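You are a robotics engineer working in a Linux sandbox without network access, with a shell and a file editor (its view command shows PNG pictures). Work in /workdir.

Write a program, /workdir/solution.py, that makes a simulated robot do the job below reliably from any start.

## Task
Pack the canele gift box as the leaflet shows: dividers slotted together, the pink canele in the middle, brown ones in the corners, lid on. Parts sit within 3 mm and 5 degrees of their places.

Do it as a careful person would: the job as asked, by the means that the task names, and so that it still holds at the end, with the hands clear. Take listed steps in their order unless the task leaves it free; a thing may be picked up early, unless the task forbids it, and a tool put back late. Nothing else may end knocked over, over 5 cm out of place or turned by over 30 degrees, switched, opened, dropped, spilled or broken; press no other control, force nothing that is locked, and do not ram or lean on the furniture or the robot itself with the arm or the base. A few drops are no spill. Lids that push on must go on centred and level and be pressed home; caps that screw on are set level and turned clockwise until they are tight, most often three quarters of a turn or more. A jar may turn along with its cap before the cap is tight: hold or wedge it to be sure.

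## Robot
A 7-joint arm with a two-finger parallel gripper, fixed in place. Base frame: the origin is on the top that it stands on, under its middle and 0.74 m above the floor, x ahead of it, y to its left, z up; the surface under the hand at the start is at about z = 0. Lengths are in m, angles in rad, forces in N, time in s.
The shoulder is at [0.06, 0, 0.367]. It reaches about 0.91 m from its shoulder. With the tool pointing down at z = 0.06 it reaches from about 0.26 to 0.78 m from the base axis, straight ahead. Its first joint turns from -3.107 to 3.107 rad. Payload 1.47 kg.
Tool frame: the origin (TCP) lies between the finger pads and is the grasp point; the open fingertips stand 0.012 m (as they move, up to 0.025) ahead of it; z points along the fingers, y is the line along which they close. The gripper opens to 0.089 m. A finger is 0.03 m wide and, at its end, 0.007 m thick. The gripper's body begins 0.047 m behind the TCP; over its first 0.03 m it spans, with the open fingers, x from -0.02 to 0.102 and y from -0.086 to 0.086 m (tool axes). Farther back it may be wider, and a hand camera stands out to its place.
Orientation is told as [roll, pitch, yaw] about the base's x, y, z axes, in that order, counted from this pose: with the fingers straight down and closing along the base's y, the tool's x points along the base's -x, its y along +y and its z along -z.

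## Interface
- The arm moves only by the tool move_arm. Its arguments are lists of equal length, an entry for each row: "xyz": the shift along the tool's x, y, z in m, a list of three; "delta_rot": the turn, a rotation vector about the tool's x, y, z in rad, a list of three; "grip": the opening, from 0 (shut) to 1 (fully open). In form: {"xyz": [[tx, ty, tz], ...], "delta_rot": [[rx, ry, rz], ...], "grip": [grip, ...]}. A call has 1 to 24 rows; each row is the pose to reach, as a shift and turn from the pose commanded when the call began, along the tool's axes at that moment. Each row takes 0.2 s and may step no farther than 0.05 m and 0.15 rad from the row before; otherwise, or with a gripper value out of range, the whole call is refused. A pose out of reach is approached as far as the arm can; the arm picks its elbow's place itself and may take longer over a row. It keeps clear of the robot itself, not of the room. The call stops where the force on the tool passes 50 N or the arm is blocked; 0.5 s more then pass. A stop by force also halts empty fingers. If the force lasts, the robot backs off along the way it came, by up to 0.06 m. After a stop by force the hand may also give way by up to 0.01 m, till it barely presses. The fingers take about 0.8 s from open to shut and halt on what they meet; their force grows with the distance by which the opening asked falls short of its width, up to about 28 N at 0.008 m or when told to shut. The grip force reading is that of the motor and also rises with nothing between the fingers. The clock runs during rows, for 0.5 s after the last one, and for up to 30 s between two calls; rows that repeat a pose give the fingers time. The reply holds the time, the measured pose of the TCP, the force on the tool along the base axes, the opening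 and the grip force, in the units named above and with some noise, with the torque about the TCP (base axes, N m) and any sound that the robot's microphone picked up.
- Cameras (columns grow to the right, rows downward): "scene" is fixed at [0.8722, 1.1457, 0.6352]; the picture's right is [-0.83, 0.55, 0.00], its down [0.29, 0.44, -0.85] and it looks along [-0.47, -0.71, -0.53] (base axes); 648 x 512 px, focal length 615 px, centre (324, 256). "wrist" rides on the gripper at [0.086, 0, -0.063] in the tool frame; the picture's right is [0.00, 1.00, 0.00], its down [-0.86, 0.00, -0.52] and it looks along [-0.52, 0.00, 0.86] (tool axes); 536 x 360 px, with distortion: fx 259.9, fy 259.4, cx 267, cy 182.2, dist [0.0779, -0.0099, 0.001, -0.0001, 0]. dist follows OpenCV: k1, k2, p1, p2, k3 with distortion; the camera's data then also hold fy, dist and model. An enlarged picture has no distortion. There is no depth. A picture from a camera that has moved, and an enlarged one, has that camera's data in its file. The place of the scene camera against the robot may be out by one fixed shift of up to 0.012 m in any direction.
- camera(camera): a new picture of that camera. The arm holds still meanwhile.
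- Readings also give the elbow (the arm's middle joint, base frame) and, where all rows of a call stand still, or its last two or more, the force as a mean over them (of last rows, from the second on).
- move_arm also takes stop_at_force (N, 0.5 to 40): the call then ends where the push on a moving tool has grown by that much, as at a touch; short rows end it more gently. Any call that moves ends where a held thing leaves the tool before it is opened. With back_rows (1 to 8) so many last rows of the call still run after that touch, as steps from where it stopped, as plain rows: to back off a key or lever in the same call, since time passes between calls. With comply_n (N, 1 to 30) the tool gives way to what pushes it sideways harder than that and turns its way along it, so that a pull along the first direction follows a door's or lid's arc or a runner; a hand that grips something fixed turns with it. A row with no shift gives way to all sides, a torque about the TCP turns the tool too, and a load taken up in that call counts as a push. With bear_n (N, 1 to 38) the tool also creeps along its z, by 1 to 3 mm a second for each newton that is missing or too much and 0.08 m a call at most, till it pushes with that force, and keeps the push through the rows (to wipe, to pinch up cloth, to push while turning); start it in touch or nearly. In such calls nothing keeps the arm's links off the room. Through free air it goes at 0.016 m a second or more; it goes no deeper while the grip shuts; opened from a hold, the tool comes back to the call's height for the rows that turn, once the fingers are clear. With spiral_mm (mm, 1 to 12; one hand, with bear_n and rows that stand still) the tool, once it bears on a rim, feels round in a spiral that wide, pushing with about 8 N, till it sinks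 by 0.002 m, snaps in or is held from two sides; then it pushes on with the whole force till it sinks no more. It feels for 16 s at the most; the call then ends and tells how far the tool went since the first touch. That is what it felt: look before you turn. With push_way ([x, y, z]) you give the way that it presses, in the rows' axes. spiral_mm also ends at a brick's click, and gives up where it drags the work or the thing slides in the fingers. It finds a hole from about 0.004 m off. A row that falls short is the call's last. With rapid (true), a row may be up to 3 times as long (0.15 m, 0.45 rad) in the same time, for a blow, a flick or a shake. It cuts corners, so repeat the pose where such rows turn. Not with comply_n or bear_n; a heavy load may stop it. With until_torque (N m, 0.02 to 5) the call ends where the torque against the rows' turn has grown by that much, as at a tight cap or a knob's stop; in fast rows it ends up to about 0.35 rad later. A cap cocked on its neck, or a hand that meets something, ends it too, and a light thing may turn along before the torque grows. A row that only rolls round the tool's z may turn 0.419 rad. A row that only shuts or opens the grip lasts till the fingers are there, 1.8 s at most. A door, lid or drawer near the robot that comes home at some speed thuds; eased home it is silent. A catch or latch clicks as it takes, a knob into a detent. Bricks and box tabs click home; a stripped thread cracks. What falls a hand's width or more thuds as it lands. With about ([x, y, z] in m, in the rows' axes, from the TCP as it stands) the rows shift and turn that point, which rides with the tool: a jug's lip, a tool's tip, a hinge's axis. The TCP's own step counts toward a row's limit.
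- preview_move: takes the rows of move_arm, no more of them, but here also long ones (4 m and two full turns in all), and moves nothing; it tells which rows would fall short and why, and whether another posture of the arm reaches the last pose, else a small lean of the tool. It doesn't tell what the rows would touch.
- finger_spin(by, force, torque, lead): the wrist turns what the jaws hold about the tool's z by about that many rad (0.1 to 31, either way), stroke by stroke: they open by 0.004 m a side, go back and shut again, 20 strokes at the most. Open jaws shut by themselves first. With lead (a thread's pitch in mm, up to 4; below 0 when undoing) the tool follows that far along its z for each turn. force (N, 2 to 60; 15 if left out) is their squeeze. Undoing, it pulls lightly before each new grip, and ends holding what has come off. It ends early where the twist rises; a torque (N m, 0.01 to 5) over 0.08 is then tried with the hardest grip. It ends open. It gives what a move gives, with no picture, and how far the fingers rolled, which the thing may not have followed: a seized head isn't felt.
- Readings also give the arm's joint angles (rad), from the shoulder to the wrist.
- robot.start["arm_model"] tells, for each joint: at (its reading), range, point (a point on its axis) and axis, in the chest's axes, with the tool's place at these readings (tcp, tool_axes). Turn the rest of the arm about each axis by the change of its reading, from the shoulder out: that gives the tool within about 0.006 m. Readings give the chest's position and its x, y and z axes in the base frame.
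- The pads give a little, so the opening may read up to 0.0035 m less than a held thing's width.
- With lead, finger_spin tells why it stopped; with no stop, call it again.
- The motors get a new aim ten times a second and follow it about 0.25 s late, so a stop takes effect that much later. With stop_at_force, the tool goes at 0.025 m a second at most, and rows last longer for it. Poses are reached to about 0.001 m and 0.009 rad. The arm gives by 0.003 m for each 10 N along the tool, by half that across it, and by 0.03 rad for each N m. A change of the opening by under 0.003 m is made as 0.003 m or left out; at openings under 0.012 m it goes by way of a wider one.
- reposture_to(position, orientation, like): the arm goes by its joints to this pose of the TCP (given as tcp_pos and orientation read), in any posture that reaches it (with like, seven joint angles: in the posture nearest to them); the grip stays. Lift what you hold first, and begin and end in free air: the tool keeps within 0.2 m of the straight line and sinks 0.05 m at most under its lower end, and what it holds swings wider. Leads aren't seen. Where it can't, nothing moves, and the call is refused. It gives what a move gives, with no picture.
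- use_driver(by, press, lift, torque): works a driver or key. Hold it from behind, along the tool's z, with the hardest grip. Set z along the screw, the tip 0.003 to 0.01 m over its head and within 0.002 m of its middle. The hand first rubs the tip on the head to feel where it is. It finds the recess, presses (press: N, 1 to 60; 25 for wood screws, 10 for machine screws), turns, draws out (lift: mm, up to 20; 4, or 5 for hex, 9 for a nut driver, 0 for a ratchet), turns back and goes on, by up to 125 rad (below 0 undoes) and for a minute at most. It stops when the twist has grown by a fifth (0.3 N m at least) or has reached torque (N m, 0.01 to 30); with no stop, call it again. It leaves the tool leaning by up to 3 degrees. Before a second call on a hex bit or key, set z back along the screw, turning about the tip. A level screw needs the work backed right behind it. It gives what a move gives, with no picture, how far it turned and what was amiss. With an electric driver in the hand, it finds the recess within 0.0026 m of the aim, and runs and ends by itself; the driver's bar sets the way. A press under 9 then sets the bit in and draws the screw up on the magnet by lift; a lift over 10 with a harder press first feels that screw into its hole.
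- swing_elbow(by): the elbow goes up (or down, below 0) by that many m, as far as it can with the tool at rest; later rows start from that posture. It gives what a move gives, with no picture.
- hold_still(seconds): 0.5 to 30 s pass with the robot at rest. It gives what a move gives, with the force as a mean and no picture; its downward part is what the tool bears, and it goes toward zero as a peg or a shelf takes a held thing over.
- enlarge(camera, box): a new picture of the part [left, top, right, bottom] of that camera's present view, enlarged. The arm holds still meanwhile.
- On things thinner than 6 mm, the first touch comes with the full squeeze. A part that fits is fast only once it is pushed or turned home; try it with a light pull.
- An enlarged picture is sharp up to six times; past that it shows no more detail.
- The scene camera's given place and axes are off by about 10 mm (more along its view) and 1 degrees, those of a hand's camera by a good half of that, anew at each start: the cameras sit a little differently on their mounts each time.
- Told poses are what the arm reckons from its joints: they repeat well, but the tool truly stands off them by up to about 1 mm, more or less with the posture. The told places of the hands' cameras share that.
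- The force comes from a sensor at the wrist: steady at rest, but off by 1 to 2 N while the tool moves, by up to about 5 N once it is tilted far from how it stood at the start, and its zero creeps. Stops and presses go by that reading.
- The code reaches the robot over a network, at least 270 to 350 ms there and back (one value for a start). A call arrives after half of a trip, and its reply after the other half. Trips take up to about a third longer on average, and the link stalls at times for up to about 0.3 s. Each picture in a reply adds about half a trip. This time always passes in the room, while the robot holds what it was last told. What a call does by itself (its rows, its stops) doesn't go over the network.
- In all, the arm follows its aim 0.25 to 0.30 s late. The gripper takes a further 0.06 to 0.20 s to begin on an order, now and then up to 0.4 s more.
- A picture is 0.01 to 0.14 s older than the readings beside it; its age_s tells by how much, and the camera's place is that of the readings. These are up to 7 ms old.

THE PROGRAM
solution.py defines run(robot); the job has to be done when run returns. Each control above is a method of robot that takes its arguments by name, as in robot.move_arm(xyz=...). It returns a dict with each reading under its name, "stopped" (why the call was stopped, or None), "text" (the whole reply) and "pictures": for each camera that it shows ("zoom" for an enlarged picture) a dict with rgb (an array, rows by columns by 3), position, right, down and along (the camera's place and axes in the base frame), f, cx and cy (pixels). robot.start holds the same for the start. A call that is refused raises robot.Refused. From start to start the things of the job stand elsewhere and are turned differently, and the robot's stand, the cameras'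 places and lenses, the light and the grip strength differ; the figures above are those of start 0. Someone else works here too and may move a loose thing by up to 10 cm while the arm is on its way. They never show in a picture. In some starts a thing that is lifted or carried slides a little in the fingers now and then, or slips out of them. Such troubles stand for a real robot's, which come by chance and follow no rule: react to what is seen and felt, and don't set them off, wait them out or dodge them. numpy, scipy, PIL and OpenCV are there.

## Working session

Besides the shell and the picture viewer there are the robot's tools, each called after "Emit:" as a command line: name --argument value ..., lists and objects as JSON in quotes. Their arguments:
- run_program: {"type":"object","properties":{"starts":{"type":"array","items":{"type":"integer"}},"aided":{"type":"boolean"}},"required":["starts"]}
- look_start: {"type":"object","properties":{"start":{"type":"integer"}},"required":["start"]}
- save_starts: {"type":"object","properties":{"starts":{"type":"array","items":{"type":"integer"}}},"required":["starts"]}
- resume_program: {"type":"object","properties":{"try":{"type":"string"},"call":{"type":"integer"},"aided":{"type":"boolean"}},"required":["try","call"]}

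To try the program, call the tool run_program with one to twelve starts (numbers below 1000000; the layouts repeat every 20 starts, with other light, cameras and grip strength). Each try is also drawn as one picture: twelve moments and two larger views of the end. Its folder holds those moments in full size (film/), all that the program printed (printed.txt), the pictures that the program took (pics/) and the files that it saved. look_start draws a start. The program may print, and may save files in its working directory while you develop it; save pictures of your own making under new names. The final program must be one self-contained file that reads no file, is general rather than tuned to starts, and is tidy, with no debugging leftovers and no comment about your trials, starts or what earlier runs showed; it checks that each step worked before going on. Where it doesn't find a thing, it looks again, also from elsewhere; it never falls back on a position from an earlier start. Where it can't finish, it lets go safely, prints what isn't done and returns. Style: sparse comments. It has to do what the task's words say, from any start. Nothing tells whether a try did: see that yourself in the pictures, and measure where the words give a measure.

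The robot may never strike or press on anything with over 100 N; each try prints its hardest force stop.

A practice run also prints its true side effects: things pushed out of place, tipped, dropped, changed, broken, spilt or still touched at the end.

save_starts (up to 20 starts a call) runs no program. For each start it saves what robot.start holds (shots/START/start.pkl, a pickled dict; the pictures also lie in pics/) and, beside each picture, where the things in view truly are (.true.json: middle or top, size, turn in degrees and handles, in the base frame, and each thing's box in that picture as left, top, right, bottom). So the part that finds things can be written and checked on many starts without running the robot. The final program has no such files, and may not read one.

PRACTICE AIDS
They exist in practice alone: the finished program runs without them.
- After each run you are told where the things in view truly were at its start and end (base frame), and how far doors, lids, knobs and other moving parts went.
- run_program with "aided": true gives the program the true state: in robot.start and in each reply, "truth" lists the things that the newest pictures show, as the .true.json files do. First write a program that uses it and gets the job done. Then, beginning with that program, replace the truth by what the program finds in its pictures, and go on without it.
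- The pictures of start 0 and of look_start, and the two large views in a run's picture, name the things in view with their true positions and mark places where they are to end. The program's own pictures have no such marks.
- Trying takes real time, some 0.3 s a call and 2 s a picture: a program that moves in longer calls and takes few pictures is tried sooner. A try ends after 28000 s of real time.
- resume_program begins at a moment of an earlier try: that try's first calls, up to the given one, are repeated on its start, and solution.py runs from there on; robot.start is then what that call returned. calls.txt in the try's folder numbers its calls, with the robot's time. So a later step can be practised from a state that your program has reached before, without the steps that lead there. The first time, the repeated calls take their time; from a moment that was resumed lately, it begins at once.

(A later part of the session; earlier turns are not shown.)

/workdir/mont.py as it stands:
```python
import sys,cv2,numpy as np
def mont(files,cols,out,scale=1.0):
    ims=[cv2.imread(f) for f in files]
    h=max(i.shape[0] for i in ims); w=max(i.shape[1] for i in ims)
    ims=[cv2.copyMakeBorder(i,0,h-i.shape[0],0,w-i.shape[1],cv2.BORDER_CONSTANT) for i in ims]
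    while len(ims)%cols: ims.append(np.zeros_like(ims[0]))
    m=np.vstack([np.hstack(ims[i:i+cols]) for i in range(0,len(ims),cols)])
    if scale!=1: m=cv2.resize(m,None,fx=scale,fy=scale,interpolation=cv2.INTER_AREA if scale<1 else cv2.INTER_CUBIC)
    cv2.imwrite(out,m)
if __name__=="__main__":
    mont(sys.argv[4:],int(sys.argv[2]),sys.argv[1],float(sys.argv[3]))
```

Emit:
run_program --starts '[4,11,18,26,42,55,68,72,90,119]' --aided true

```text
start 4: the program ran to its end; ended at 54 s after 37 calls; force stops 0; side effects: none; picture: runs/011_start4/film.png
truly, at the start (base frame, m): paulownia box middle [0.483, 0.333, 0.016], turned 82.0 degrees; box divider middle [0.45, 0.474, 0.023], turned -180.0 degrees; box divider middle [0.45, 0.508, 0.023], turned -180.0 degrees; box divider middle [0.45, 0.542, 0.023], turned -180.0 degrees; box divider middle [0.45, 0.576, 0.023], turned -180.0 degrees; plain canele middle [0.375, 0.005, 0.029], turned 90.0 degrees; plain canele middle [0.375, 0.08, 0.029], turned 107.0 degrees; plain canele middle [0.375, 0.155, 0.029], turned 124.0 degrees; plain canele middle [0.45, 0.005, 0.029], turned 141.0 degrees; matcha canele middle [0.45, 0.08, 0.029], turned 158.0 degrees; matcha canele middle [0.45, 0.155, 0.029], turned 175.0 degrees; matcha canele middle [0.49, -0.064, 0.019], turned -32.0 degrees; matcha canele middle [0.525, 0.08, 0.029], turned -151.0 degrees; berry canele middle [0.525, 0.155, 0.029], turned -134.0 degrees; wooden box lid middle [0.359, 0.737, 0.036], turned 91.0 degrees; canele board middle [0.45, 0.08, 0.005], turned 90.0 degrees
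truly, at the end (base frame, m): paulownia box middle [0.483, 0.333, 0.016], turned 82.0 degrees; box divider middle [0.45, 0.474, 0.023], turned -180.0 degrees; box divider middle [0.45, 0.508, 0.023], turned -180.0 degrees; box divider middle [0.45, 0.542, 0.023], turned -180.0 degrees; box divider middle [0.45, 0.576, 0.023], turned -180.0 degrees; plain canele middle [0.375, 0.005, 0.029], turned 90.0 degrees; plain canele middle [0.375, 0.08, 0.029], turned 107.0 degrees; plain canele middle [0.375, 0.155, 0.029], turned 124.0 degrees; plain canele middle [0.45, 0.005, 0.029], turned 141.0 degrees; matcha canele middle [0.45, 0.08, 0.029], turned 158.0 degrees; matcha canele middle [0.45, 0.155, 0.029], turned 175.0 degrees; matcha canele middle [0.49, -0.064, 0.019], turned -32.0 degrees; matcha canele middle [0.525, 0.08, 0.029], turned -151.0 degrees; berry canele middle [0.525, 0.155, 0.029], turned -134.0 degrees; wooden box lid middle [0.359, 0.737, 0.036], turned 91.0 degrees; canele board middle [0.45, 0.08, 0.005], turned 90.0 degrees

start 11: the program ran to its end; ended at 60 s after 37 calls; force stops 0; side effects: none; picture: runs/011_start11/film.png
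truly, at the start (base frame, m): paulownia box middle [0.402, 0.385, 0.016], turned 95.0 degrees; box divider middle [0.386, 0.531, 0.023], turned 173.0 degrees; box divider middle [0.389, 0.564, 0.023], turned 173.0 degrees; box divider middle [0.393, 0.598, 0.023], turned 173.0 degrees; box divider middle [0.397, 0.632, 0.023], turned 173.0 degrees; plain canele middle [0.325, 0.055, 0.029], turned 90.0 degrees; plain canele middle [0.325, 0.13, 0.029], turned 107.0 degrees; plain canele middle [0.325, 0.205, 0.029], turned 124.0 degrees; plain canele middle [0.4, 0.055, 0.029], turned 141.0 degrees; matcha canele middle [0.4, 0.13, 0.029], turned 158.0 degrees; matcha canele middle [0.4, 0.205, 0.029], turned 175.0 degrees; matcha canele middle [0.456, -0.023, 0.017], turned 165.0 degrees; matcha canele middle [0.475, 0.13, 0.029], turned -151.0 degrees; berry canele middle [0.475, 0.205, 0.029], turned -134.0 degrees; wooden box lid middle [0.407, 0.77, 0.036], turned 92.0 degrees; canele box leaflet middle [0.159, 0.408, 0.133], turned 88.0 degrees
truly, at the end (base frame, m): paulownia box middle [0.402, 0.385, 0.016], turned 95.0 degrees; box divider middle [0.386, 0.531, 0.023], turned 173.0 degrees; box divider middle [0.389, 0.564, 0.023], turned 173.0 degrees; box divider middle [0.393, 0.598, 0.023], turned 173.0 degrees; box divider middle [0.397, 0.632, 0.023], turned 173.0 degrees; plain canele middle [0.325, 0.055, 0.029], turned 90.0 degrees; plain canele middle [0.325, 0.13, 0.029], turned 107.0 degrees; plain canele middle [0.325, 0.205, 0.029], turned 124.0 degrees; plain canele middle [0.4, 0.055, 0.029], turned 141.0 degrees; matcha canele middle [0.4, 0.13, 0.029], turned 158.0 degrees; matcha canele middle [0.4, 0.205, 0.029], turned 175.0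 degrees; matcha canele middle [0.456, -0.023, 0.017], turned 165.0 degrees; matcha canele middle [0.475, 0.13, 0.029], turned -151.0 degrees; berry canele middle [0.475, 0.205, 0.029], turned -134.0 degrees; wooden box lid middle [0.407, 0.77, 0.036], turned 92.0 degrees; canele board middle [0.4, 0.13, 0.005], turned 90.0 degrees

start 18: the program ran to its end; ended at 57 s after 37 calls; force stops 0; side effects: none; picture: runs/011_start18/film.png
truly, at the start (base frame, m): paulownia box middle [0.285, 0.379, 0.016], turned 77.0 degrees; box divider middle [0.294, 0.539, 0.023], turned -174.0 degrees; box divider middle [0.29, 0.573, 0.023], turned -174.0 degrees; box divider middle [0.287, 0.607, 0.023], turned -174.0 degrees; box divider middle [0.283, 0.641, 0.023], turned -174.0 degrees; plain canele middle [0.234, 0.035, 0.029], turned -57.0 degrees; plain canele middle [0.225, 0.13, 0.029], turned 107.0 degrees; plain canele middle [0.225, 0.205, 0.029], turned 124.0 degrees; plain canele middle [0.3, 0.055, 0.029], turned 141.0 degrees; matcha canele middle [0.3, 0.13, 0.029], turned 158.0 degrees; matcha canele middle [0.3, 0.205, 0.029], turned 175.0 degrees; matcha canele middle [0.367, 0.001, 0.024], turned -130.0 degrees; matcha canele middle [0.375, 0.13, 0.029], turned -151.0 degrees; berry canele middle [0.375, 0.205, 0.029], turned -134.0 degrees; wooden box lid middle [0.298, 0.784, 0.036], turned 90.0 degrees; canele box leaflet middle [0.061, 0.431, 0.133], turned 91.0 degrees
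truly, at the end (base frame, m): paulownia box middle [0.285, 0.379, 0.016], turned 77.0 degrees; box divider middle [0.294, 0.539, 0.023], turned -174.0 degrees; box divider middle [0.29, 0.573, 0.023], turned -174.0 degrees; box divider middle [0.287, 0.607, 0.023], turned -174.0 degrees; box divider middle [0.283, 0.641, 0.023], turned -174.0 degrees; plain canele middle [0.234, 0.035, 0.029], turned -57.0 degrees; plain canele middle [0.225, 0.13, 0.029], turned 107.0 degrees; plain canele middle [0.225, 0.205, 0.029], turned 124.0 degrees; plain canele middle [0.3, 0.055, 0.029], turned 141.0 degrees; matcha canele middle [0.3, 0.13, 0.029], turned 158.0 degrees; matcha canele middle [0.3, 0.205, 0.029], turned 175.0 degrees; matcha canele middle [0.367, 0.001, 0.024], turned -130.0 degrees; matcha canele middle [0.375, 0.13, 0.029], turned -151.0 degrees; berry canele middle [0.375, 0.205, 0.029], turned -134.0 degrees; wooden box lid middle [0.298, 0.784, 0.036], turned 90.0 degrees; canele board middle [0.3, 0.13, 0.005], turned 90.0 degrees

start 26: the program ran to its end; ended at 55 s after 37 calls; force stops 0; side effects: none; picture: runs/011_start26/film.png
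truly, at the start (base frame, m): paulownia box middle [0.368, -0.415, 0.016], turned -1.0 degrees; box divider middle [0.524, -0.4, 0.023], turned 90.0 degrees; box divider middle [0.558, -0.4, 0.023], turned 90.0 degrees; box divider middle [0.592, -0.4, 0.023], turned 90.0 degrees; box divider middle [0.626, -0.4, 0.023], turned 90.0 degrees; plain canele middle [0.055, -0.325, 0.029], turned 0.0 degrees; plain canele middle [0.13, -0.325, 0.029], turned 17.0 degrees; plain canele middle [0.205, -0.325, 0.029], turned 34.0 degrees; plain canele middle [0.055, -0.4, 0.029], turned 51.0 degrees; matcha canele middle [0.13, -0.4, 0.029], turned 68.0 degrees; matcha canele middle [0.205, -0.4, 0.029], turned 85.0 degrees; matcha canele middle [0.055, -0.475, 0.029], turned 102.0 degrees; matcha canele middle [0.13, -0.475, 0.029], turned 119.0 degrees; berry canele middle [0.205, -0.475, 0.029], turned 136.0 degrees; wooden box lid middle [0.753, -0.341, 0.036], turned -88.0 degrees; canele box leaflet middle [0.322, -0.159, 0.133], turned -1.0 degrees
truly, at the end (base frame, m): paulownia box middle [0.368, -0.415, 0.016], turned -1.0 degrees; box divider middle [0.524, -0.4, 0.023], turned 90.0 degrees; box divider middle [0.558, -0.4, 0.023], turned 90.0 degrees; box divider middle [0.592, -0.4, 0.023], turned 90.0 degrees; box divider middle [0.626, -0.4, 0.023], turned 90.0 degrees; plain canele middle [0.055, -0.325, 0.029], turned 0.0 degrees; plain canele middle [0.13, -0.325, 0.029], turned 17.0 degrees; plain canele middle [0.205, -0.325, 0.029], turned 34.0 degrees; plain canele middle [0.055, -0.4, 0.029], turned 51.0 degrees; matcha canele middle [0.13, -0.4, 0.029], turned 68.0 degrees; matcha canele middle [0.205, -0.4, 0.029], turned 85.0 degrees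; matcha canele middle [0.055, -0.475, 0.029], turned 102.0 degrees; matcha canele middle [0.13, -0.475, 0.029], turned 119.0 degrees; berry canele middle [0.205, -0.475, 0.029], turned 136.0 degrees; wooden box lid middle [0.753, -0.341, 0.036], turned -88.0 degrees; canele board middle [0.13, -0.4, 0.005], turned 0.0 degrees

start 42: the program ran to its end; ended at 57 s after 37 calls; force stops 0; side effects: none; picture: runs/011_start42/film.png
truly, at the start (base frame, m): paulownia box middle [0.405, 0.371, 0.016], turned 90.0 degrees; box divider middle [0.42, 0.529, 0.023], turned -178.0 degrees; box divider middle [0.419, 0.563, 0.023], turned -178.0 degrees; box divider middle [0.418, 0.597, 0.023], turned -178.0 degrees; box divider middle [0.417, 0.631, 0.023], turned -178.0 degrees; plain canele middle [0.325, 0.055, 0.029], turned 90.0 degrees; plain canele middle [0.325, 0.13, 0.029], turned 107.0 degrees; plain canele middle [0.325, 0.205, 0.029], turned 124.0 degrees; plain canele middle [0.4, 0.055, 0.029], turned 141.0 degrees; matcha canele middle [0.4, 0.13, 0.029], turned 158.0 degrees; matcha canele middle [0.4, 0.205, 0.029], turned 175.0 degrees; matcha canele middle [0.443, -0.017, 0.019], turned -98.0 degrees; matcha canele middle [0.475, 0.13, 0.029], turned -151.0 degrees; berry canele middle [0.475, 0.205, 0.029], turned -134.0 degrees; wooden box lid middle [0.312, 0.791, 0.036], turned -15.0 degrees; canele board middle [0.4, 0.13, 0.005], turned 90.0 degrees
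truly, at the end (base frame, m): paulownia box middle [0.405, 0.371, 0.016], turned 90.0 degrees; box divider middle [0.42, 0.529, 0.023], turned -178.0 degrees; box divider middle [0.419, 0.563, 0.023], turned -178.0 degrees; box divider middle [0.418, 0.597, 0.023], turned -178.0 degrees; box divider middle [0.417, 0.631, 0.023], turned -178.0 degrees; plain canele middle [0.325, 0.055, 0.029], turned 90.0 degrees; plain canele middle [0.325, 0.13, 0.029], turned 107.0 degrees; plain canele middle [0.325, 0.205, 0.029], turned 124.0 degrees; plain canele middle [0.4, 0.055, 0.029], turned 141.0 degrees; matcha canele middle [0.4, 0.13, 0.029], turned 158.0 degrees; matcha canele middle [0.4, 0.205, 0.029], turned 175.0 degrees; matcha canele middle [0.443, -0.017, 0.019], turned -98.0 degrees; matcha canele middle [0.475, 0.13, 0.029], turned -151.0 degrees; berry canele middle [0.475, 0.205, 0.029], turned -134.0 degrees; wooden box lid middle [0.312, 0.791, 0.036], turned -15.0 degrees; canele board middle [0.4, 0.13, 0.005], turned 90.0 degrees

start 55: the program ran to its end; ended at 59 s after 37 calls; force stops 0; side effects: none; picture: runs/011_start55/film.png
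truly, at the start (base frame, m): paulownia box middle [0.383, 0.386, 0.016], turned 3.0 degrees; box divider middle [0.4, 0.524, 0.023], turned -180.0 degrees; box divider middle [0.4, 0.558, 0.023], turned -180.0 degrees; box divider middle [0.4, 0.592, 0.023], turned -180.0 degrees; box divider middle [0.4, 0.626, 0.023], turned -180.0 degrees; plain canele middle [0.325, 0.055, 0.029], turned 90.0 degrees; plain canele middle [0.325, 0.13, 0.029], turned 107.0 degrees; plain canele middle [0.325, 0.205, 0.029], turned 124.0 degrees; plain canele middle [0.4, 0.055, 0.029], turned 141.0 degrees; matcha canele middle [0.4, 0.13, 0.029], turned 158.0 degrees; matcha canele middle [0.4, 0.205, 0.029], turned 175.0 degrees; matcha canele middle [0.472, 0.041, 0.029], turned 37.0 degrees; matcha canele middle [0.475, 0.13, 0.029], turned -151.0 degrees; berry canele middle [0.475, 0.205, 0.029], turned -134.0 degrees; wooden box lid middle [0.301, 0.786, 0.036], turned -143.0 degrees; canele box leaflet middle [0.165, 0.4, 0.133], turned 90.0 degrees
truly, at the end (base frame, m): paulownia box middle [0.383, 0.386, 0.016], turned 3.0 degrees; box divider middle [0.4, 0.524, 0.023], turned -180.0 degrees; box divider middle [0.4, 0.558, 0.023], turned -180.0 degrees; box divider middle [0.4, 0.592, 0.023], turned -180.0 degrees; box divider middle [0.4, 0.626, 0.023], turned -180.0 degrees; plain canele middle [0.325, 0.055, 0.029], turned 90.0 degrees; plain canele middle [0.325, 0.13, 0.029], turned 107.0 degrees; plain canele middle [0.325, 0.205, 0.029], turned 124.0 degrees; plain canele middle [0.4, 0.055, 0.029], turned 141.0 degrees; matcha canele middle [0.4, 0.13, 0.029], turned 158.0 degrees; matcha canele middle [0.4, 0.205, 0.029], turned 175.0 degrees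; matcha canele middle [0.472, 0.041, 0.029], turned 37.0 degrees; matcha canele middle [0.475, 0.13, 0.029], turned -151.0 degrees; berry canele middle [0.475, 0.205, 0.029], turned -134.0 degrees; wooden box lid middle [0.301, 0.786, 0.036], turned -143.0 degrees; canele board middle [0.4, 0.13, 0.005], turned 90.0 degrees

start 68: the program ran to its end; ended at 62 s after 37 calls; force stops 0; side effects: none; picture: runs/011_start68/film.png
truly, at the start (base frame, m): paulownia box middle [0.463, 0.316, 0.016], turned 91.0 degrees; box divider middle [0.462, 0.474, 0.023], turned 179.0 degrees; box divider middle [0.463, 0.508, 0.023], turned 179.0 degrees; box divider middle [0.463, 0.542, 0.023], turned 179.0 degrees; box divider middle [0.463, 0.576, 0.023], turned 179.0 degrees; plain canele middle [0.375, 0.005, 0.029], turned 90.0 degrees; plain canele middle [0.375, 0.08, 0.029], turned 107.0 degrees; plain canele middle [0.375, 0.155, 0.029], turned 124.0 degrees; plain canele middle [0.45, 0.005, 0.029], turned 141.0 degrees; matcha canele middle [0.45, 0.08, 0.029], turned 158.0 degrees; matcha canele middle [0.46, 0.166, 0.029], turned 45.0 degrees; matcha canele middle [0.525, 0.005, 0.029], turned -168.0 degrees; matcha canele middle [0.525, 0.08, 0.029], turned -151.0 degrees; berry canele middle [0.525, 0.155, 0.029], turned -134.0 degrees; wooden box lid middle [0.409, 0.735, 0.036], turned -174.0 degrees; canele board middle [0.45, 0.08, 0.005], turned 90.0 degrees
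truly, at the end (base frame, m): paulownia box middle [0.551, 0.326, 0.016], turned 92.0 degrees; box divider middle [0.462, 0.474, 0.023], turned 179.0 degrees; box divider middle [0.463, 0.508, 0.023], turned 179.0 degrees; box divider middle [0.463, 0.542, 0.023], turned 179.0 degrees; box divider middle [0.463, 0.576, 0.023], turned 179.0 degrees; plain canele middle [0.375, 0.005, 0.029], turned 90.0 degrees; plain canele middle [0.375, 0.08, 0.029], turned 107.0 degrees; plain canele middle [0.375, 0.155, 0.029], turned 124.0 degrees; plain canele middle [0.45, 0.005, 0.029], turned 141.0 degrees; matcha canele middle [0.45, 0.08, 0.029], turned 158.0 degrees; matcha canele middle [0.46, 0.166, 0.029], turned 45.0 degrees; matcha canele middle [0.525, 0.005, 0.029], turned -168.0 degrees; matcha canele middle [0.525, 0.08, 0.029], turned -151.0 degrees; berry canele middle [0.525, 0.155, 0.029], turned -134.0 degrees; wooden box lid middle [0.409, 0.735, 0.036], turned -174.0 degrees; canele board middle [0.45, 0.08, 0.005], turned 90.0 degrees

start 72: the program ran to its end; ended at 59 s after 37 calls; force stops 0; side effects: none; picture: runs/011_start72/film.png
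truly, at the start (base frame, m): paulownia box middle [0.455, 0.332, 0.016], turned 81.0 degrees; box divider middle [0.45, 0.474, 0.023], turned -180.0 degrees; box divider middle [0.45, 0.508, 0.023], turned -180.0 degrees; box divider middle [0.45, 0.542, 0.023], turned -180.0 degrees; box divider middle [0.45, 0.576, 0.023], turned -180.0 degrees; plain canele middle [0.375, 0.005, 0.029], turned 90.0 degrees; plain canele middle [0.375, 0.08, 0.029], turned 107.0 degrees; plain canele middle [0.375, 0.155, 0.029], turned 124.0 degrees; plain canele middle [0.45, 0.005, 0.029], turned 141.0 degrees; matcha canele middle [0.45, 0.08, 0.029], turned 158.0 degrees; matcha canele middle [0.46, 0.167, 0.029], turned 66.0 degrees; matcha canele middle [0.525, 0.005, 0.029], turned -168.0 degrees; matcha canele middle [0.525, 0.08, 0.029], turned -151.0 degrees; berry canele middle [0.525, 0.155, 0.029], turned -134.0 degrees; wooden box lid middle [0.433, 0.755, 0.036], turned 1.0 degrees; canele box leaflet middle [0.216, 0.383, 0.133], turned 92.0 degrees
truly, at the end (base frame, m): paulownia box middle [0.539, 0.308, 0.016], turned 81.0 degrees; box divider middle [0.45, 0.474, 0.023], turned -180.0 degrees; box divider middle [0.45, 0.508, 0.023], turned -180.0 degrees; box divider middle [0.45, 0.542, 0.023], turned -180.0 degrees; box divider middle [0.45, 0.576, 0.023], turned -180.0 degrees; plain canele middle [0.375, 0.005, 0.029], turned 90.0 degrees; plain canele middle [0.375, 0.08, 0.029], turned 107.0 degrees; plain canele middle [0.375, 0.155, 0.029], turned 124.0 degrees; plain canele middle [0.45, 0.005, 0.029], turned 141.0 degrees; matcha canele middle [0.45, 0.08, 0.029], turned 158.0 degrees; matcha canele middle [0.46, 0.167, 0.029], turned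 66.0 degrees; matcha canele middle [0.525, 0.005, 0.029], turned -168.0 degrees; matcha canele middle [0.525, 0.08, 0.029], turned -151.0 degrees; berry canele middle [0.525, 0.155, 0.029], turned -134.0 degrees; wooden box lid middle [0.433, 0.755, 0.036], turned 1.0 degrees; canele board middle [0.45, 0.08, 0.005], turned 90.0 degrees

start 90: the program ran to its end; ended at 53 s after 37 calls; force stops 0; side effects: none; picture: runs/011_start90/film.png
truly, at the start (base frame, m): paulownia box middle [0.462, 0.313, 0.016], turned 95.0 degrees; box divider middle [0.436, 0.475, 0.023], turned 172.0 degrees; box divider middle [0.441, 0.509, 0.023], turned 172.0 degrees; box divider middle [0.445, 0.542, 0.023], turned 172.0 degrees; box divider middle [0.45, 0.576, 0.023], turned 172.0 degrees; plain canele middle [0.375, 0.005, 0.029], turned 90.0 degrees; plain canele middle [0.375, 0.08, 0.029], turned 107.0 degrees; plain canele middle [0.375, 0.155, 0.029], turned 124.0 degrees; plain canele middle [0.45, 0.005, 0.029], turned 141.0 degrees; matcha canele middle [0.45, 0.08, 0.029], turned 158.0 degrees; matcha canele middle [0.45, 0.155, 0.029], turned 175.0 degrees; matcha canele middle [0.524, -0.024, 0.029], turned -21.0 degrees; matcha canele middle [0.525, 0.08, 0.029], turned -151.0 degrees; berry canele middle [0.525, 0.155, 0.029], turned -134.0 degrees; wooden box lid middle [0.423, 0.749, 0.036], turned 52.0 degrees; canele board middle [0.45, 0.08, 0.005], turned 90.0 degrees
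truly, at the end (base frame, m): paulownia box middle [0.462, 0.313, 0.016], turned 95.0 degrees; box divider middle [0.436, 0.475, 0.023], turned 172.0 degrees; box divider middle [0.441, 0.509, 0.023], turned 172.0 degrees; box divider middle [0.445, 0.542, 0.023], turned 172.0 degrees; box divider middle [0.45, 0.576, 0.023], turned 172.0 degrees; plain canele middle [0.375, 0.005, 0.029], turned 90.0 degrees; plain canele middle [0.375, 0.08, 0.029], turned 107.0 degrees; plain canele middle [0.375, 0.155, 0.029], turned 124.0 degrees; plain canele middle [0.45, 0.005, 0.029], turned 141.0 degrees; matcha canele middle [0.45, 0.08, 0.029], turned 158.0 degrees; matcha canele middle [0.45, 0.155, 0.029], turned 175.0 degrees; matcha canele middle [0.524, -0.024, 0.029], turned -21.0 degrees; matcha canele middle [0.525, 0.08, 0.029], turned -151.0 degrees; berry canele middle [0.486, 0.127, 0.029], turned -134.0 degrees; wooden box lid middle [0.423, 0.749, 0.036], turned 52.0 degrees; canele board middle [0.45, 0.08, 0.005], turned 90.0 degrees

start 119: the program ran to its end; ended at 61 s after 37 calls; force stops 0; side effects: none; picture: runs/011_start119/film.png
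truly, at the start (base frame, m): paulownia box middle [0.326, 0.382, 0.016], turned 99.0 degrees; box divider middle [0.276, 0.535, 0.023], turned -177.0 degrees; box divider middle [0.274, 0.569, 0.023], turned -177.0 degrees; box divider middle [0.272, 0.603, 0.023], turned -177.0 degrees; box divider middle [0.27, 0.637, 0.023], turned -177.0 degrees; plain canele middle [0.225, 0.055, 0.029], turned 90.0 degrees; plain canele middle [0.225, 0.13, 0.029], turned 107.0 degrees; plain canele middle [0.225, 0.205, 0.029], turned 124.0 degrees; plain canele middle [0.3, 0.055, 0.029], turned 141.0 degrees; matcha canele middle [0.3, 0.13, 0.029], turned 158.0 degrees; matcha canele middle [0.3, 0.205, 0.029], turned 175.0 degrees; matcha canele middle [0.367, 0.02, 0.029], turned 115.0 degrees; matcha canele middle [0.375, 0.13, 0.029], turned -151.0 degrees; berry canele middle [0.375, 0.205, 0.029], turned -134.0 degrees; wooden box lid middle [0.227, 0.786, 0.036], turned 95.0 degrees; canele board middle [0.3, 0.13, 0.005], turned 90.0 degrees
truly, at the end (base frame, m): paulownia box middle [0.326, 0.382, 0.016], turned 99.0 degrees; box divider middle [0.276, 0.535, 0.023], turned -177.0 degrees; box divider middle [0.274, 0.569, 0.023], turned -177.0 degrees; box divider middle [0.272, 0.603, 0.023], turned -177.0 degrees; box divider middle [0.27, 0.637, 0.023], turned -177.0 degrees; plain canele middle [0.225, 0.055, 0.029], turned 90.0 degrees; plain canele middle [0.225, 0.13, 0.029], turned 107.0 degrees; plain canele middle [0.225, 0.205, 0.029], turned 124.0 degrees; plain canele middle [0.3, 0.055, 0.029], turned 141.0 degrees; matcha canele middle [0.3, 0.13, 0.029], turned 158.0 degrees; matcha canele middle [0.3, 0.205, 0.029], turned 175.0 degrees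; matcha canele middle [0.367, 0.02, 0.029], turned 115.0 degrees; matcha canele middle [0.375, 0.13, 0.029], turned -151.0 degrees; berry canele middle [0.375, 0.205, 0.029], turned -134.0 degrees; wooden box lid middle [0.227, 0.786, 0.036], turned 95.0 degrees; canele board middle [0.3, 0.13, 0.005], turned 90.0 degrees
```

```bash
cd /workdir; fs=""; for s in 4 11 18 68 90 119; do f=($(ls runs/011_start$s/pics/*.png)); fs="$fs ${f[2]} ${f[4]} ${f[8]} ${f[12]} ${f[15]} ${f[17]}"; done; python3 mont.py m1.png 6 0.6 $fs; for s in 4 68 119; do sed -n 2p runs/011_start$s/out.txt; done
```

```text
[1.698, 0.665, -1.285, 1.796, 0.681, 1.218, 0.211] [0.0852, 0.1969, 0.589]
[-1.304, -0.688, 1.714, 1.904, 0.735, 1.229, 0.152] [0.0591, 0.1991, 0.5888]
[0.565, 0.042, 0.4, 2.136, -0.017, 0.969, 0.977] [0.1, 0.0499, 0.658]
```

View /workdir/m1.png

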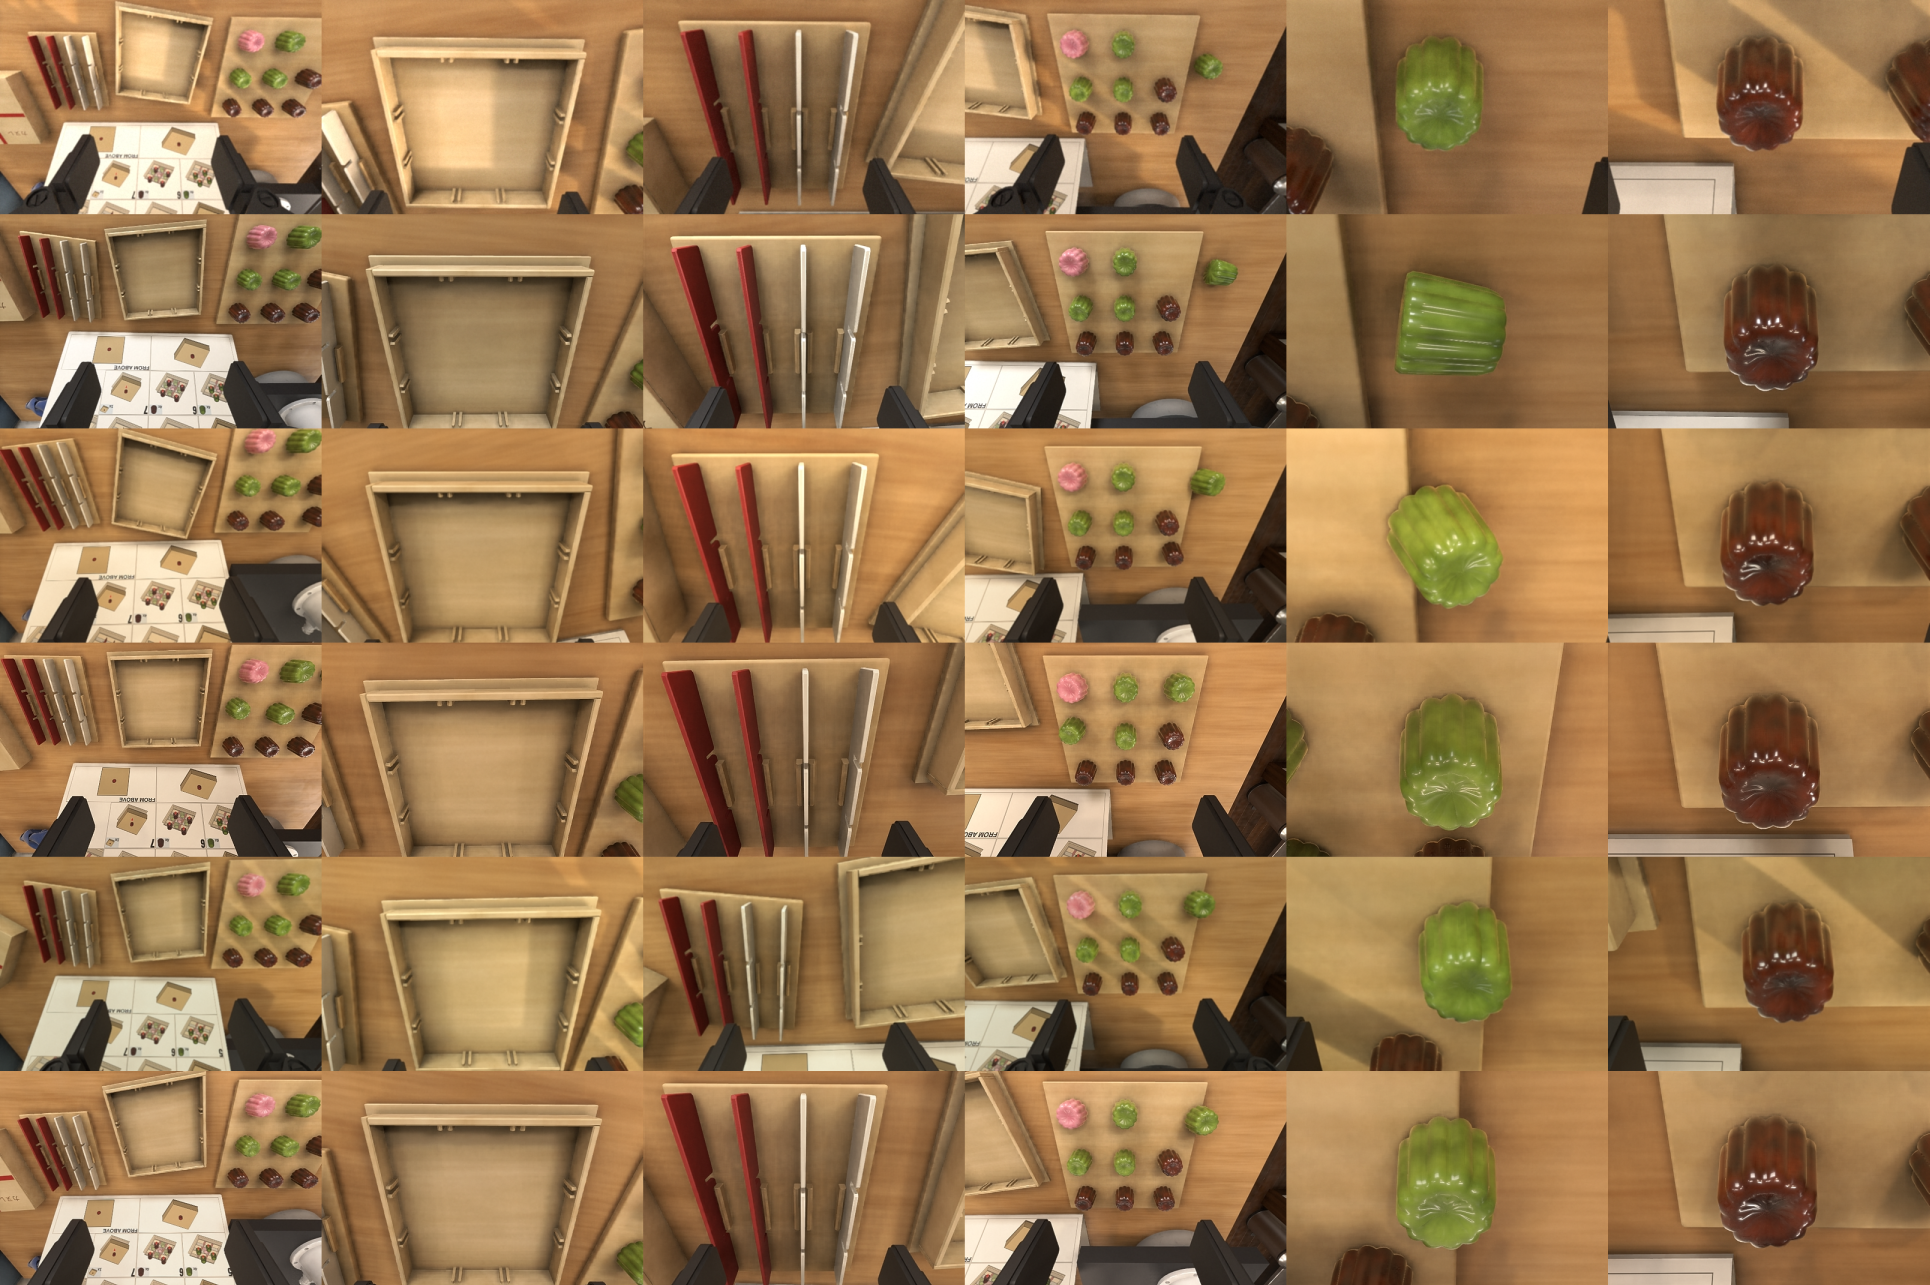

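```bash
cd /workdir && ls && ls dev runs && cat dev/xlib.py dev/e5.py dev/off.py
```

```text
dev
m1.png
m2.png
m3.png
mont.py
pics
runs
shots
solution.py
start0
dev:
a1.py
a2.py
a3.py
a4.py
a5.py
e1.py
e2.py
e3.py
e4.py
e5.py
off.py
x1.pkl
xlib.py

runs:
004_start1
005_start11
006_start1
007_start1
008_start1
009_start1
010_start37
011_start11
011_start119
011_start18
011_start26
011_start4
011_start42
011_start55
011_start68
011_start72
011_start90
import numpy as np, json, pickle
from scipy.spatial.transform import Rotation as Rot
np.set_printoptions(suppress=True,linewidth=200,precision=4)
R0=np.diag([-1.,1.,-1.])
def rz(a): return Rot.from_rotvec([0,0,a]).as_matrix()
def down(yaw,tilt=0.): return rz(yaw)@R0@Rot.from_rotvec([0,tilt,0]).as_matrix()
class X:
    def __init__(s,robot):
        s.r=robot; s.log=[]; s.take(robot.start); s.g=min(1.0,robot.start['grip_width']/0.0888); s.cp=s.p.copy(); s.cR=s.R.copy()
    def take(s,r):
        if 'tcp_pos' in r:
            s.last=r; s.p=np.array(r['tcp_pos']); s.R=Rot.from_euler('xyz',r['orientation']).as_matrix()@R0
        s.log.append({k:v for k,v in r.items() if k!='pictures'}|{'pics':{c:{a:b for a,b in p.items() if a!='rgb'} for c,p in r.get('pictures',{}).items()}})
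        return r
    def show(s,tag=''):
        r=s.last
        extra=[l for l in r['text'].split('\n') if l.split(':')[0] not in ('clock','tcp_pos','orientation','force','torque','grip_width','grip_force','joint angles','elbow','chest position','chest axes',"joints allow a turn about the tool's z of")]
        print(tag,r['clock'],r['tcp_pos'],r['orientation'],'F',r['force'],'w',r['grip_width'],r['grip_force'],r['stopped'],extra or '')
    def go(s,p,R=None,g=None,step=0.04,hold=0,**kw):
        R=s.cR if R is None else R
        if g is not None: s.g=g
        p=np.array(p,float)
        d=s.cR.T@(p-s.cp); w=Rot.from_matrix(s.cR.T@R).as_rotvec()
        n=int(max(1,np.ceil(np.linalg.norm(d)/step),np.ceil(np.linalg.norm(w)/0.14)))
        if n>24:
            s.go(s.cp+(p-s.cp)/2,s.cR@Rot.from_rotvec(w/2).as_matrix(),step=step); return s.go(p,R,step=step,hold=hold,**kw)
        t=list(np.arange(1,n+1)/n)+[1]*min(hold,24-n)
        r=s.take(s.r.move_arm(xyz=[(d*k).tolist() for k in t],delta_rot=[(w*k).tolist() for k in t],grip=[s.g]*len(t),**kw))
        k=1.0 if r['stopped'] or np.linalg.norm(s.p-p)>0.003 else 0.25
        s.cp=p+k*(s.p-p); s.cR=R@Rot.from_rotvec(k*Rot.from_matrix(R.T@s.R).as_rotvec()).as_matrix()
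        return r
    def grip(s,g,n=1):
        s.g=g
        return s.take(s.r.move_arm(xyz=[[0,0,0]]*n,delta_rot=[[0,0,0]]*n,grip=[g]*n))
    def pic(s,c='wrist'): return s.take(s.r.camera(camera=c))
    def zoom(s,box,c='wrist'): return s.take(s.r.enlarge(camera=c,box=[int(v) for v in box]))
    def save(s): pickle.dump(s.log,open('log.pkl','wb'))
    def zoomat(s,P,half,c='wrist'):
        if c=='wrist':
            v=s.R.T@(np.array(P)-s.p)-[0.086,0,-0.063]
            a=np.array([v[1],-0.8555*v[0]-0.518*v[2],-0.518*v[0]+0.8555*v[2]]); f,cx,cy,W,H=260,267,182,536,360
        else:
            q=s.r.start['pictures']['scene']; a=np.array([q['right'],q['down'],q['along']])@(np.array(P)-q['position']); f,cx,cy,W,H=q['f'],q['cx'],q['cy'],648,512
        u,v=cx+f*a[0]/a[2],cy+f*a[1]/a[2]; h=f*half/a[2]
        return s.zoom([max(0,u-h*W/H),max(0,v-h),min(W,u+h*W/H),min(H,v+h)],c)
def wrap(a): return (a+np.pi)%(2*np.pi)-np.pi
import builtins
def print(*a): builtins.print(*a,file=open("out.txt","a"))
def run(robot):
    x=X(robot)
    tr=robot.start['truth']
    T={t['name']:t for t in tr}
    b=np.array(T['paulownia box']['centre']); lid=np.array(T['wooden box lid']['centre'])
    az=np.arctan2(b[1],b[0]-0.06)
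    n=0.0 if b[1]>0 else -np.pi/2
    by=n+wrap(4*(np.radians(T['paulownia box']['yaw'])-n))/4
    x.go([x.p[0],x.p[1],0.34]); x.show('up')
    a0=np.arctan2(x.p[1],x.p[0]-0.06); psi=-np.pi-x.last['joint angles'][6]; psi=psi+wrap(0-a0-psi)
    dy=wrap(n-az)-np.pi-psi+wrap(az-a0)
    p0=x.p.copy(); p1=np.r_[b[:2],0.34]
    x.go(p1,down(dy/3)); x.go(p1,down(2*dy/3)); x.go(np.r_[b[:2],0.28],down(dy)); print(x.last['joint angles'],x.last['elbow'])
    x.zoom([0,0,536,360])
    for dy,z,off in ((-np.pi/2,0.18,0.02),(0,0.15,0.02),(np.pi/2,0.18,0.02),(0,0.09,0.0)):
        R=down(by+np.pi+dy)
        x.go(np.r_[b[:2],z]+R[:,0]*off,R)
        x.zoom([80,0,456,252] if z>0.1 else [0,0,536,360])
    d=[t for t in tr if t['name']=='box divider']
    c=np.mean([t['centre'] for t in d],0); dy=n+wrap(2*(np.radians(d[0]['yaw'])-n))/2
    R=down(dy+np.pi)
    x.go(np.r_[c[:2],0.16],R); x.zoom([80,0,456,252])
    for t in (d[1],d[2]):
        x.go(np.r_[t['centre'][:2],0.08],R); x.zoom([40,0,496,306])
    a=np.arctan2(lid[1],lid[0]-0.06)
    x.go(np.r_[c[:2],0.16],down(a+np.pi))
    for tilt in ():
        R=down(a+np.pi,np.radians(tilt))
        p=np.r_[lid[:2],0.075]
        r=robot.preview_move(xyz=[(x.cR.T@(p-x.cp)).tolist()],delta_rot=[Rot.from_matrix(x.cR.T@R).as_rotvec().tolist()],grip=[1.0])
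        print(tilt,R[:,2],np.hypot(lid[0]-0.06,lid[1]),{k:v for k,v in r.items() if k!='truth'})
    R=down(a+np.pi,np.radians(35))
    x.go(np.r_[lid[:2],0.075]-0.10*R[:,2],R); x.show('lid'); print(x.last['joint angles'],x.last['elbow']); x.zoom([0,0,536,360])
    x.go(np.r_[lid[:2],0.075]-0.04*R[:,2],R); x.show('lid'); print(x.last['joint angles'],x.last['elbow']); x.zoom([0,0,536,360])
    R=down(n+np.pi)
    x.go(np.r_[c[:2],0.16],R)
    cs=[t for t in tr if t['name'].endswith('canele')]
    c=np.array(cs[4]['centre'])
    x.go(np.r_[c[:2],0.21]+R[:,0]*0.03,R); x.zoom([0,0,536,360])
    for t in (cs[8],cs[6],cs[0],cs[2]):
        c=np.array(t['centre'])
        if t is cs[6]:
            x.go(np.r_[c[:2],0.10]-R[:,0]*0.06,R); x.zoomat(c,0.04)
        x.go(np.r_[c[:2],0.085],R); x.zoomat(c,0.04)
    x.save()
import json,glob,cv2,numpy as np,pickle,os
from scipy.spatial.transform import Rotation as Rot
np.set_printoptions(suppress=True,linewidth=200,precision=4)
def load(f):
    f=glob.glob(f+'*.png')[0] if not f.endswith('.png') else f
    d=json.load(open(f[:-4]+'.json'))
    d={k:(np.array(v) if isinstance(v,list) else v) for k,v in d.items()}
    d['rgb']=cv2.imread(f)[:,:,::-1].copy(); d['file']=f
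    return d
def proj(d,P,m=np.zeros(6)):
    R=np.array([d['right'],d['down'],d['along']]); R=Rot.from_matrix(R).as_matrix()
    c=((P-d['position'])@R.T-m[3:6])@Rot.from_rotvec(m[:3]).as_matrix()
    x,y=c[...,0]/c[...,2],c[...,1]/c[...,2]
    if 'dist' in d:
        k1,k2,p1,p2,k3=d['dist']; r=x*x+y*y; s=1+k1*r+k2*r*r
        x,y=x*s+2*p1*x*y+p2*(r+2*x*x),y*s+p1*(r+2*y*y)+2*p2*x*y
    k=1+(m[6] if len(m)>6 else 0)
    return np.stack([d['f']*x*k+d['cx'],d.get('fy',d['f'])*y*k+d['cy']],-1)
def rz(a): return Rot.from_rotvec([0,0,a]).as_matrix()
```

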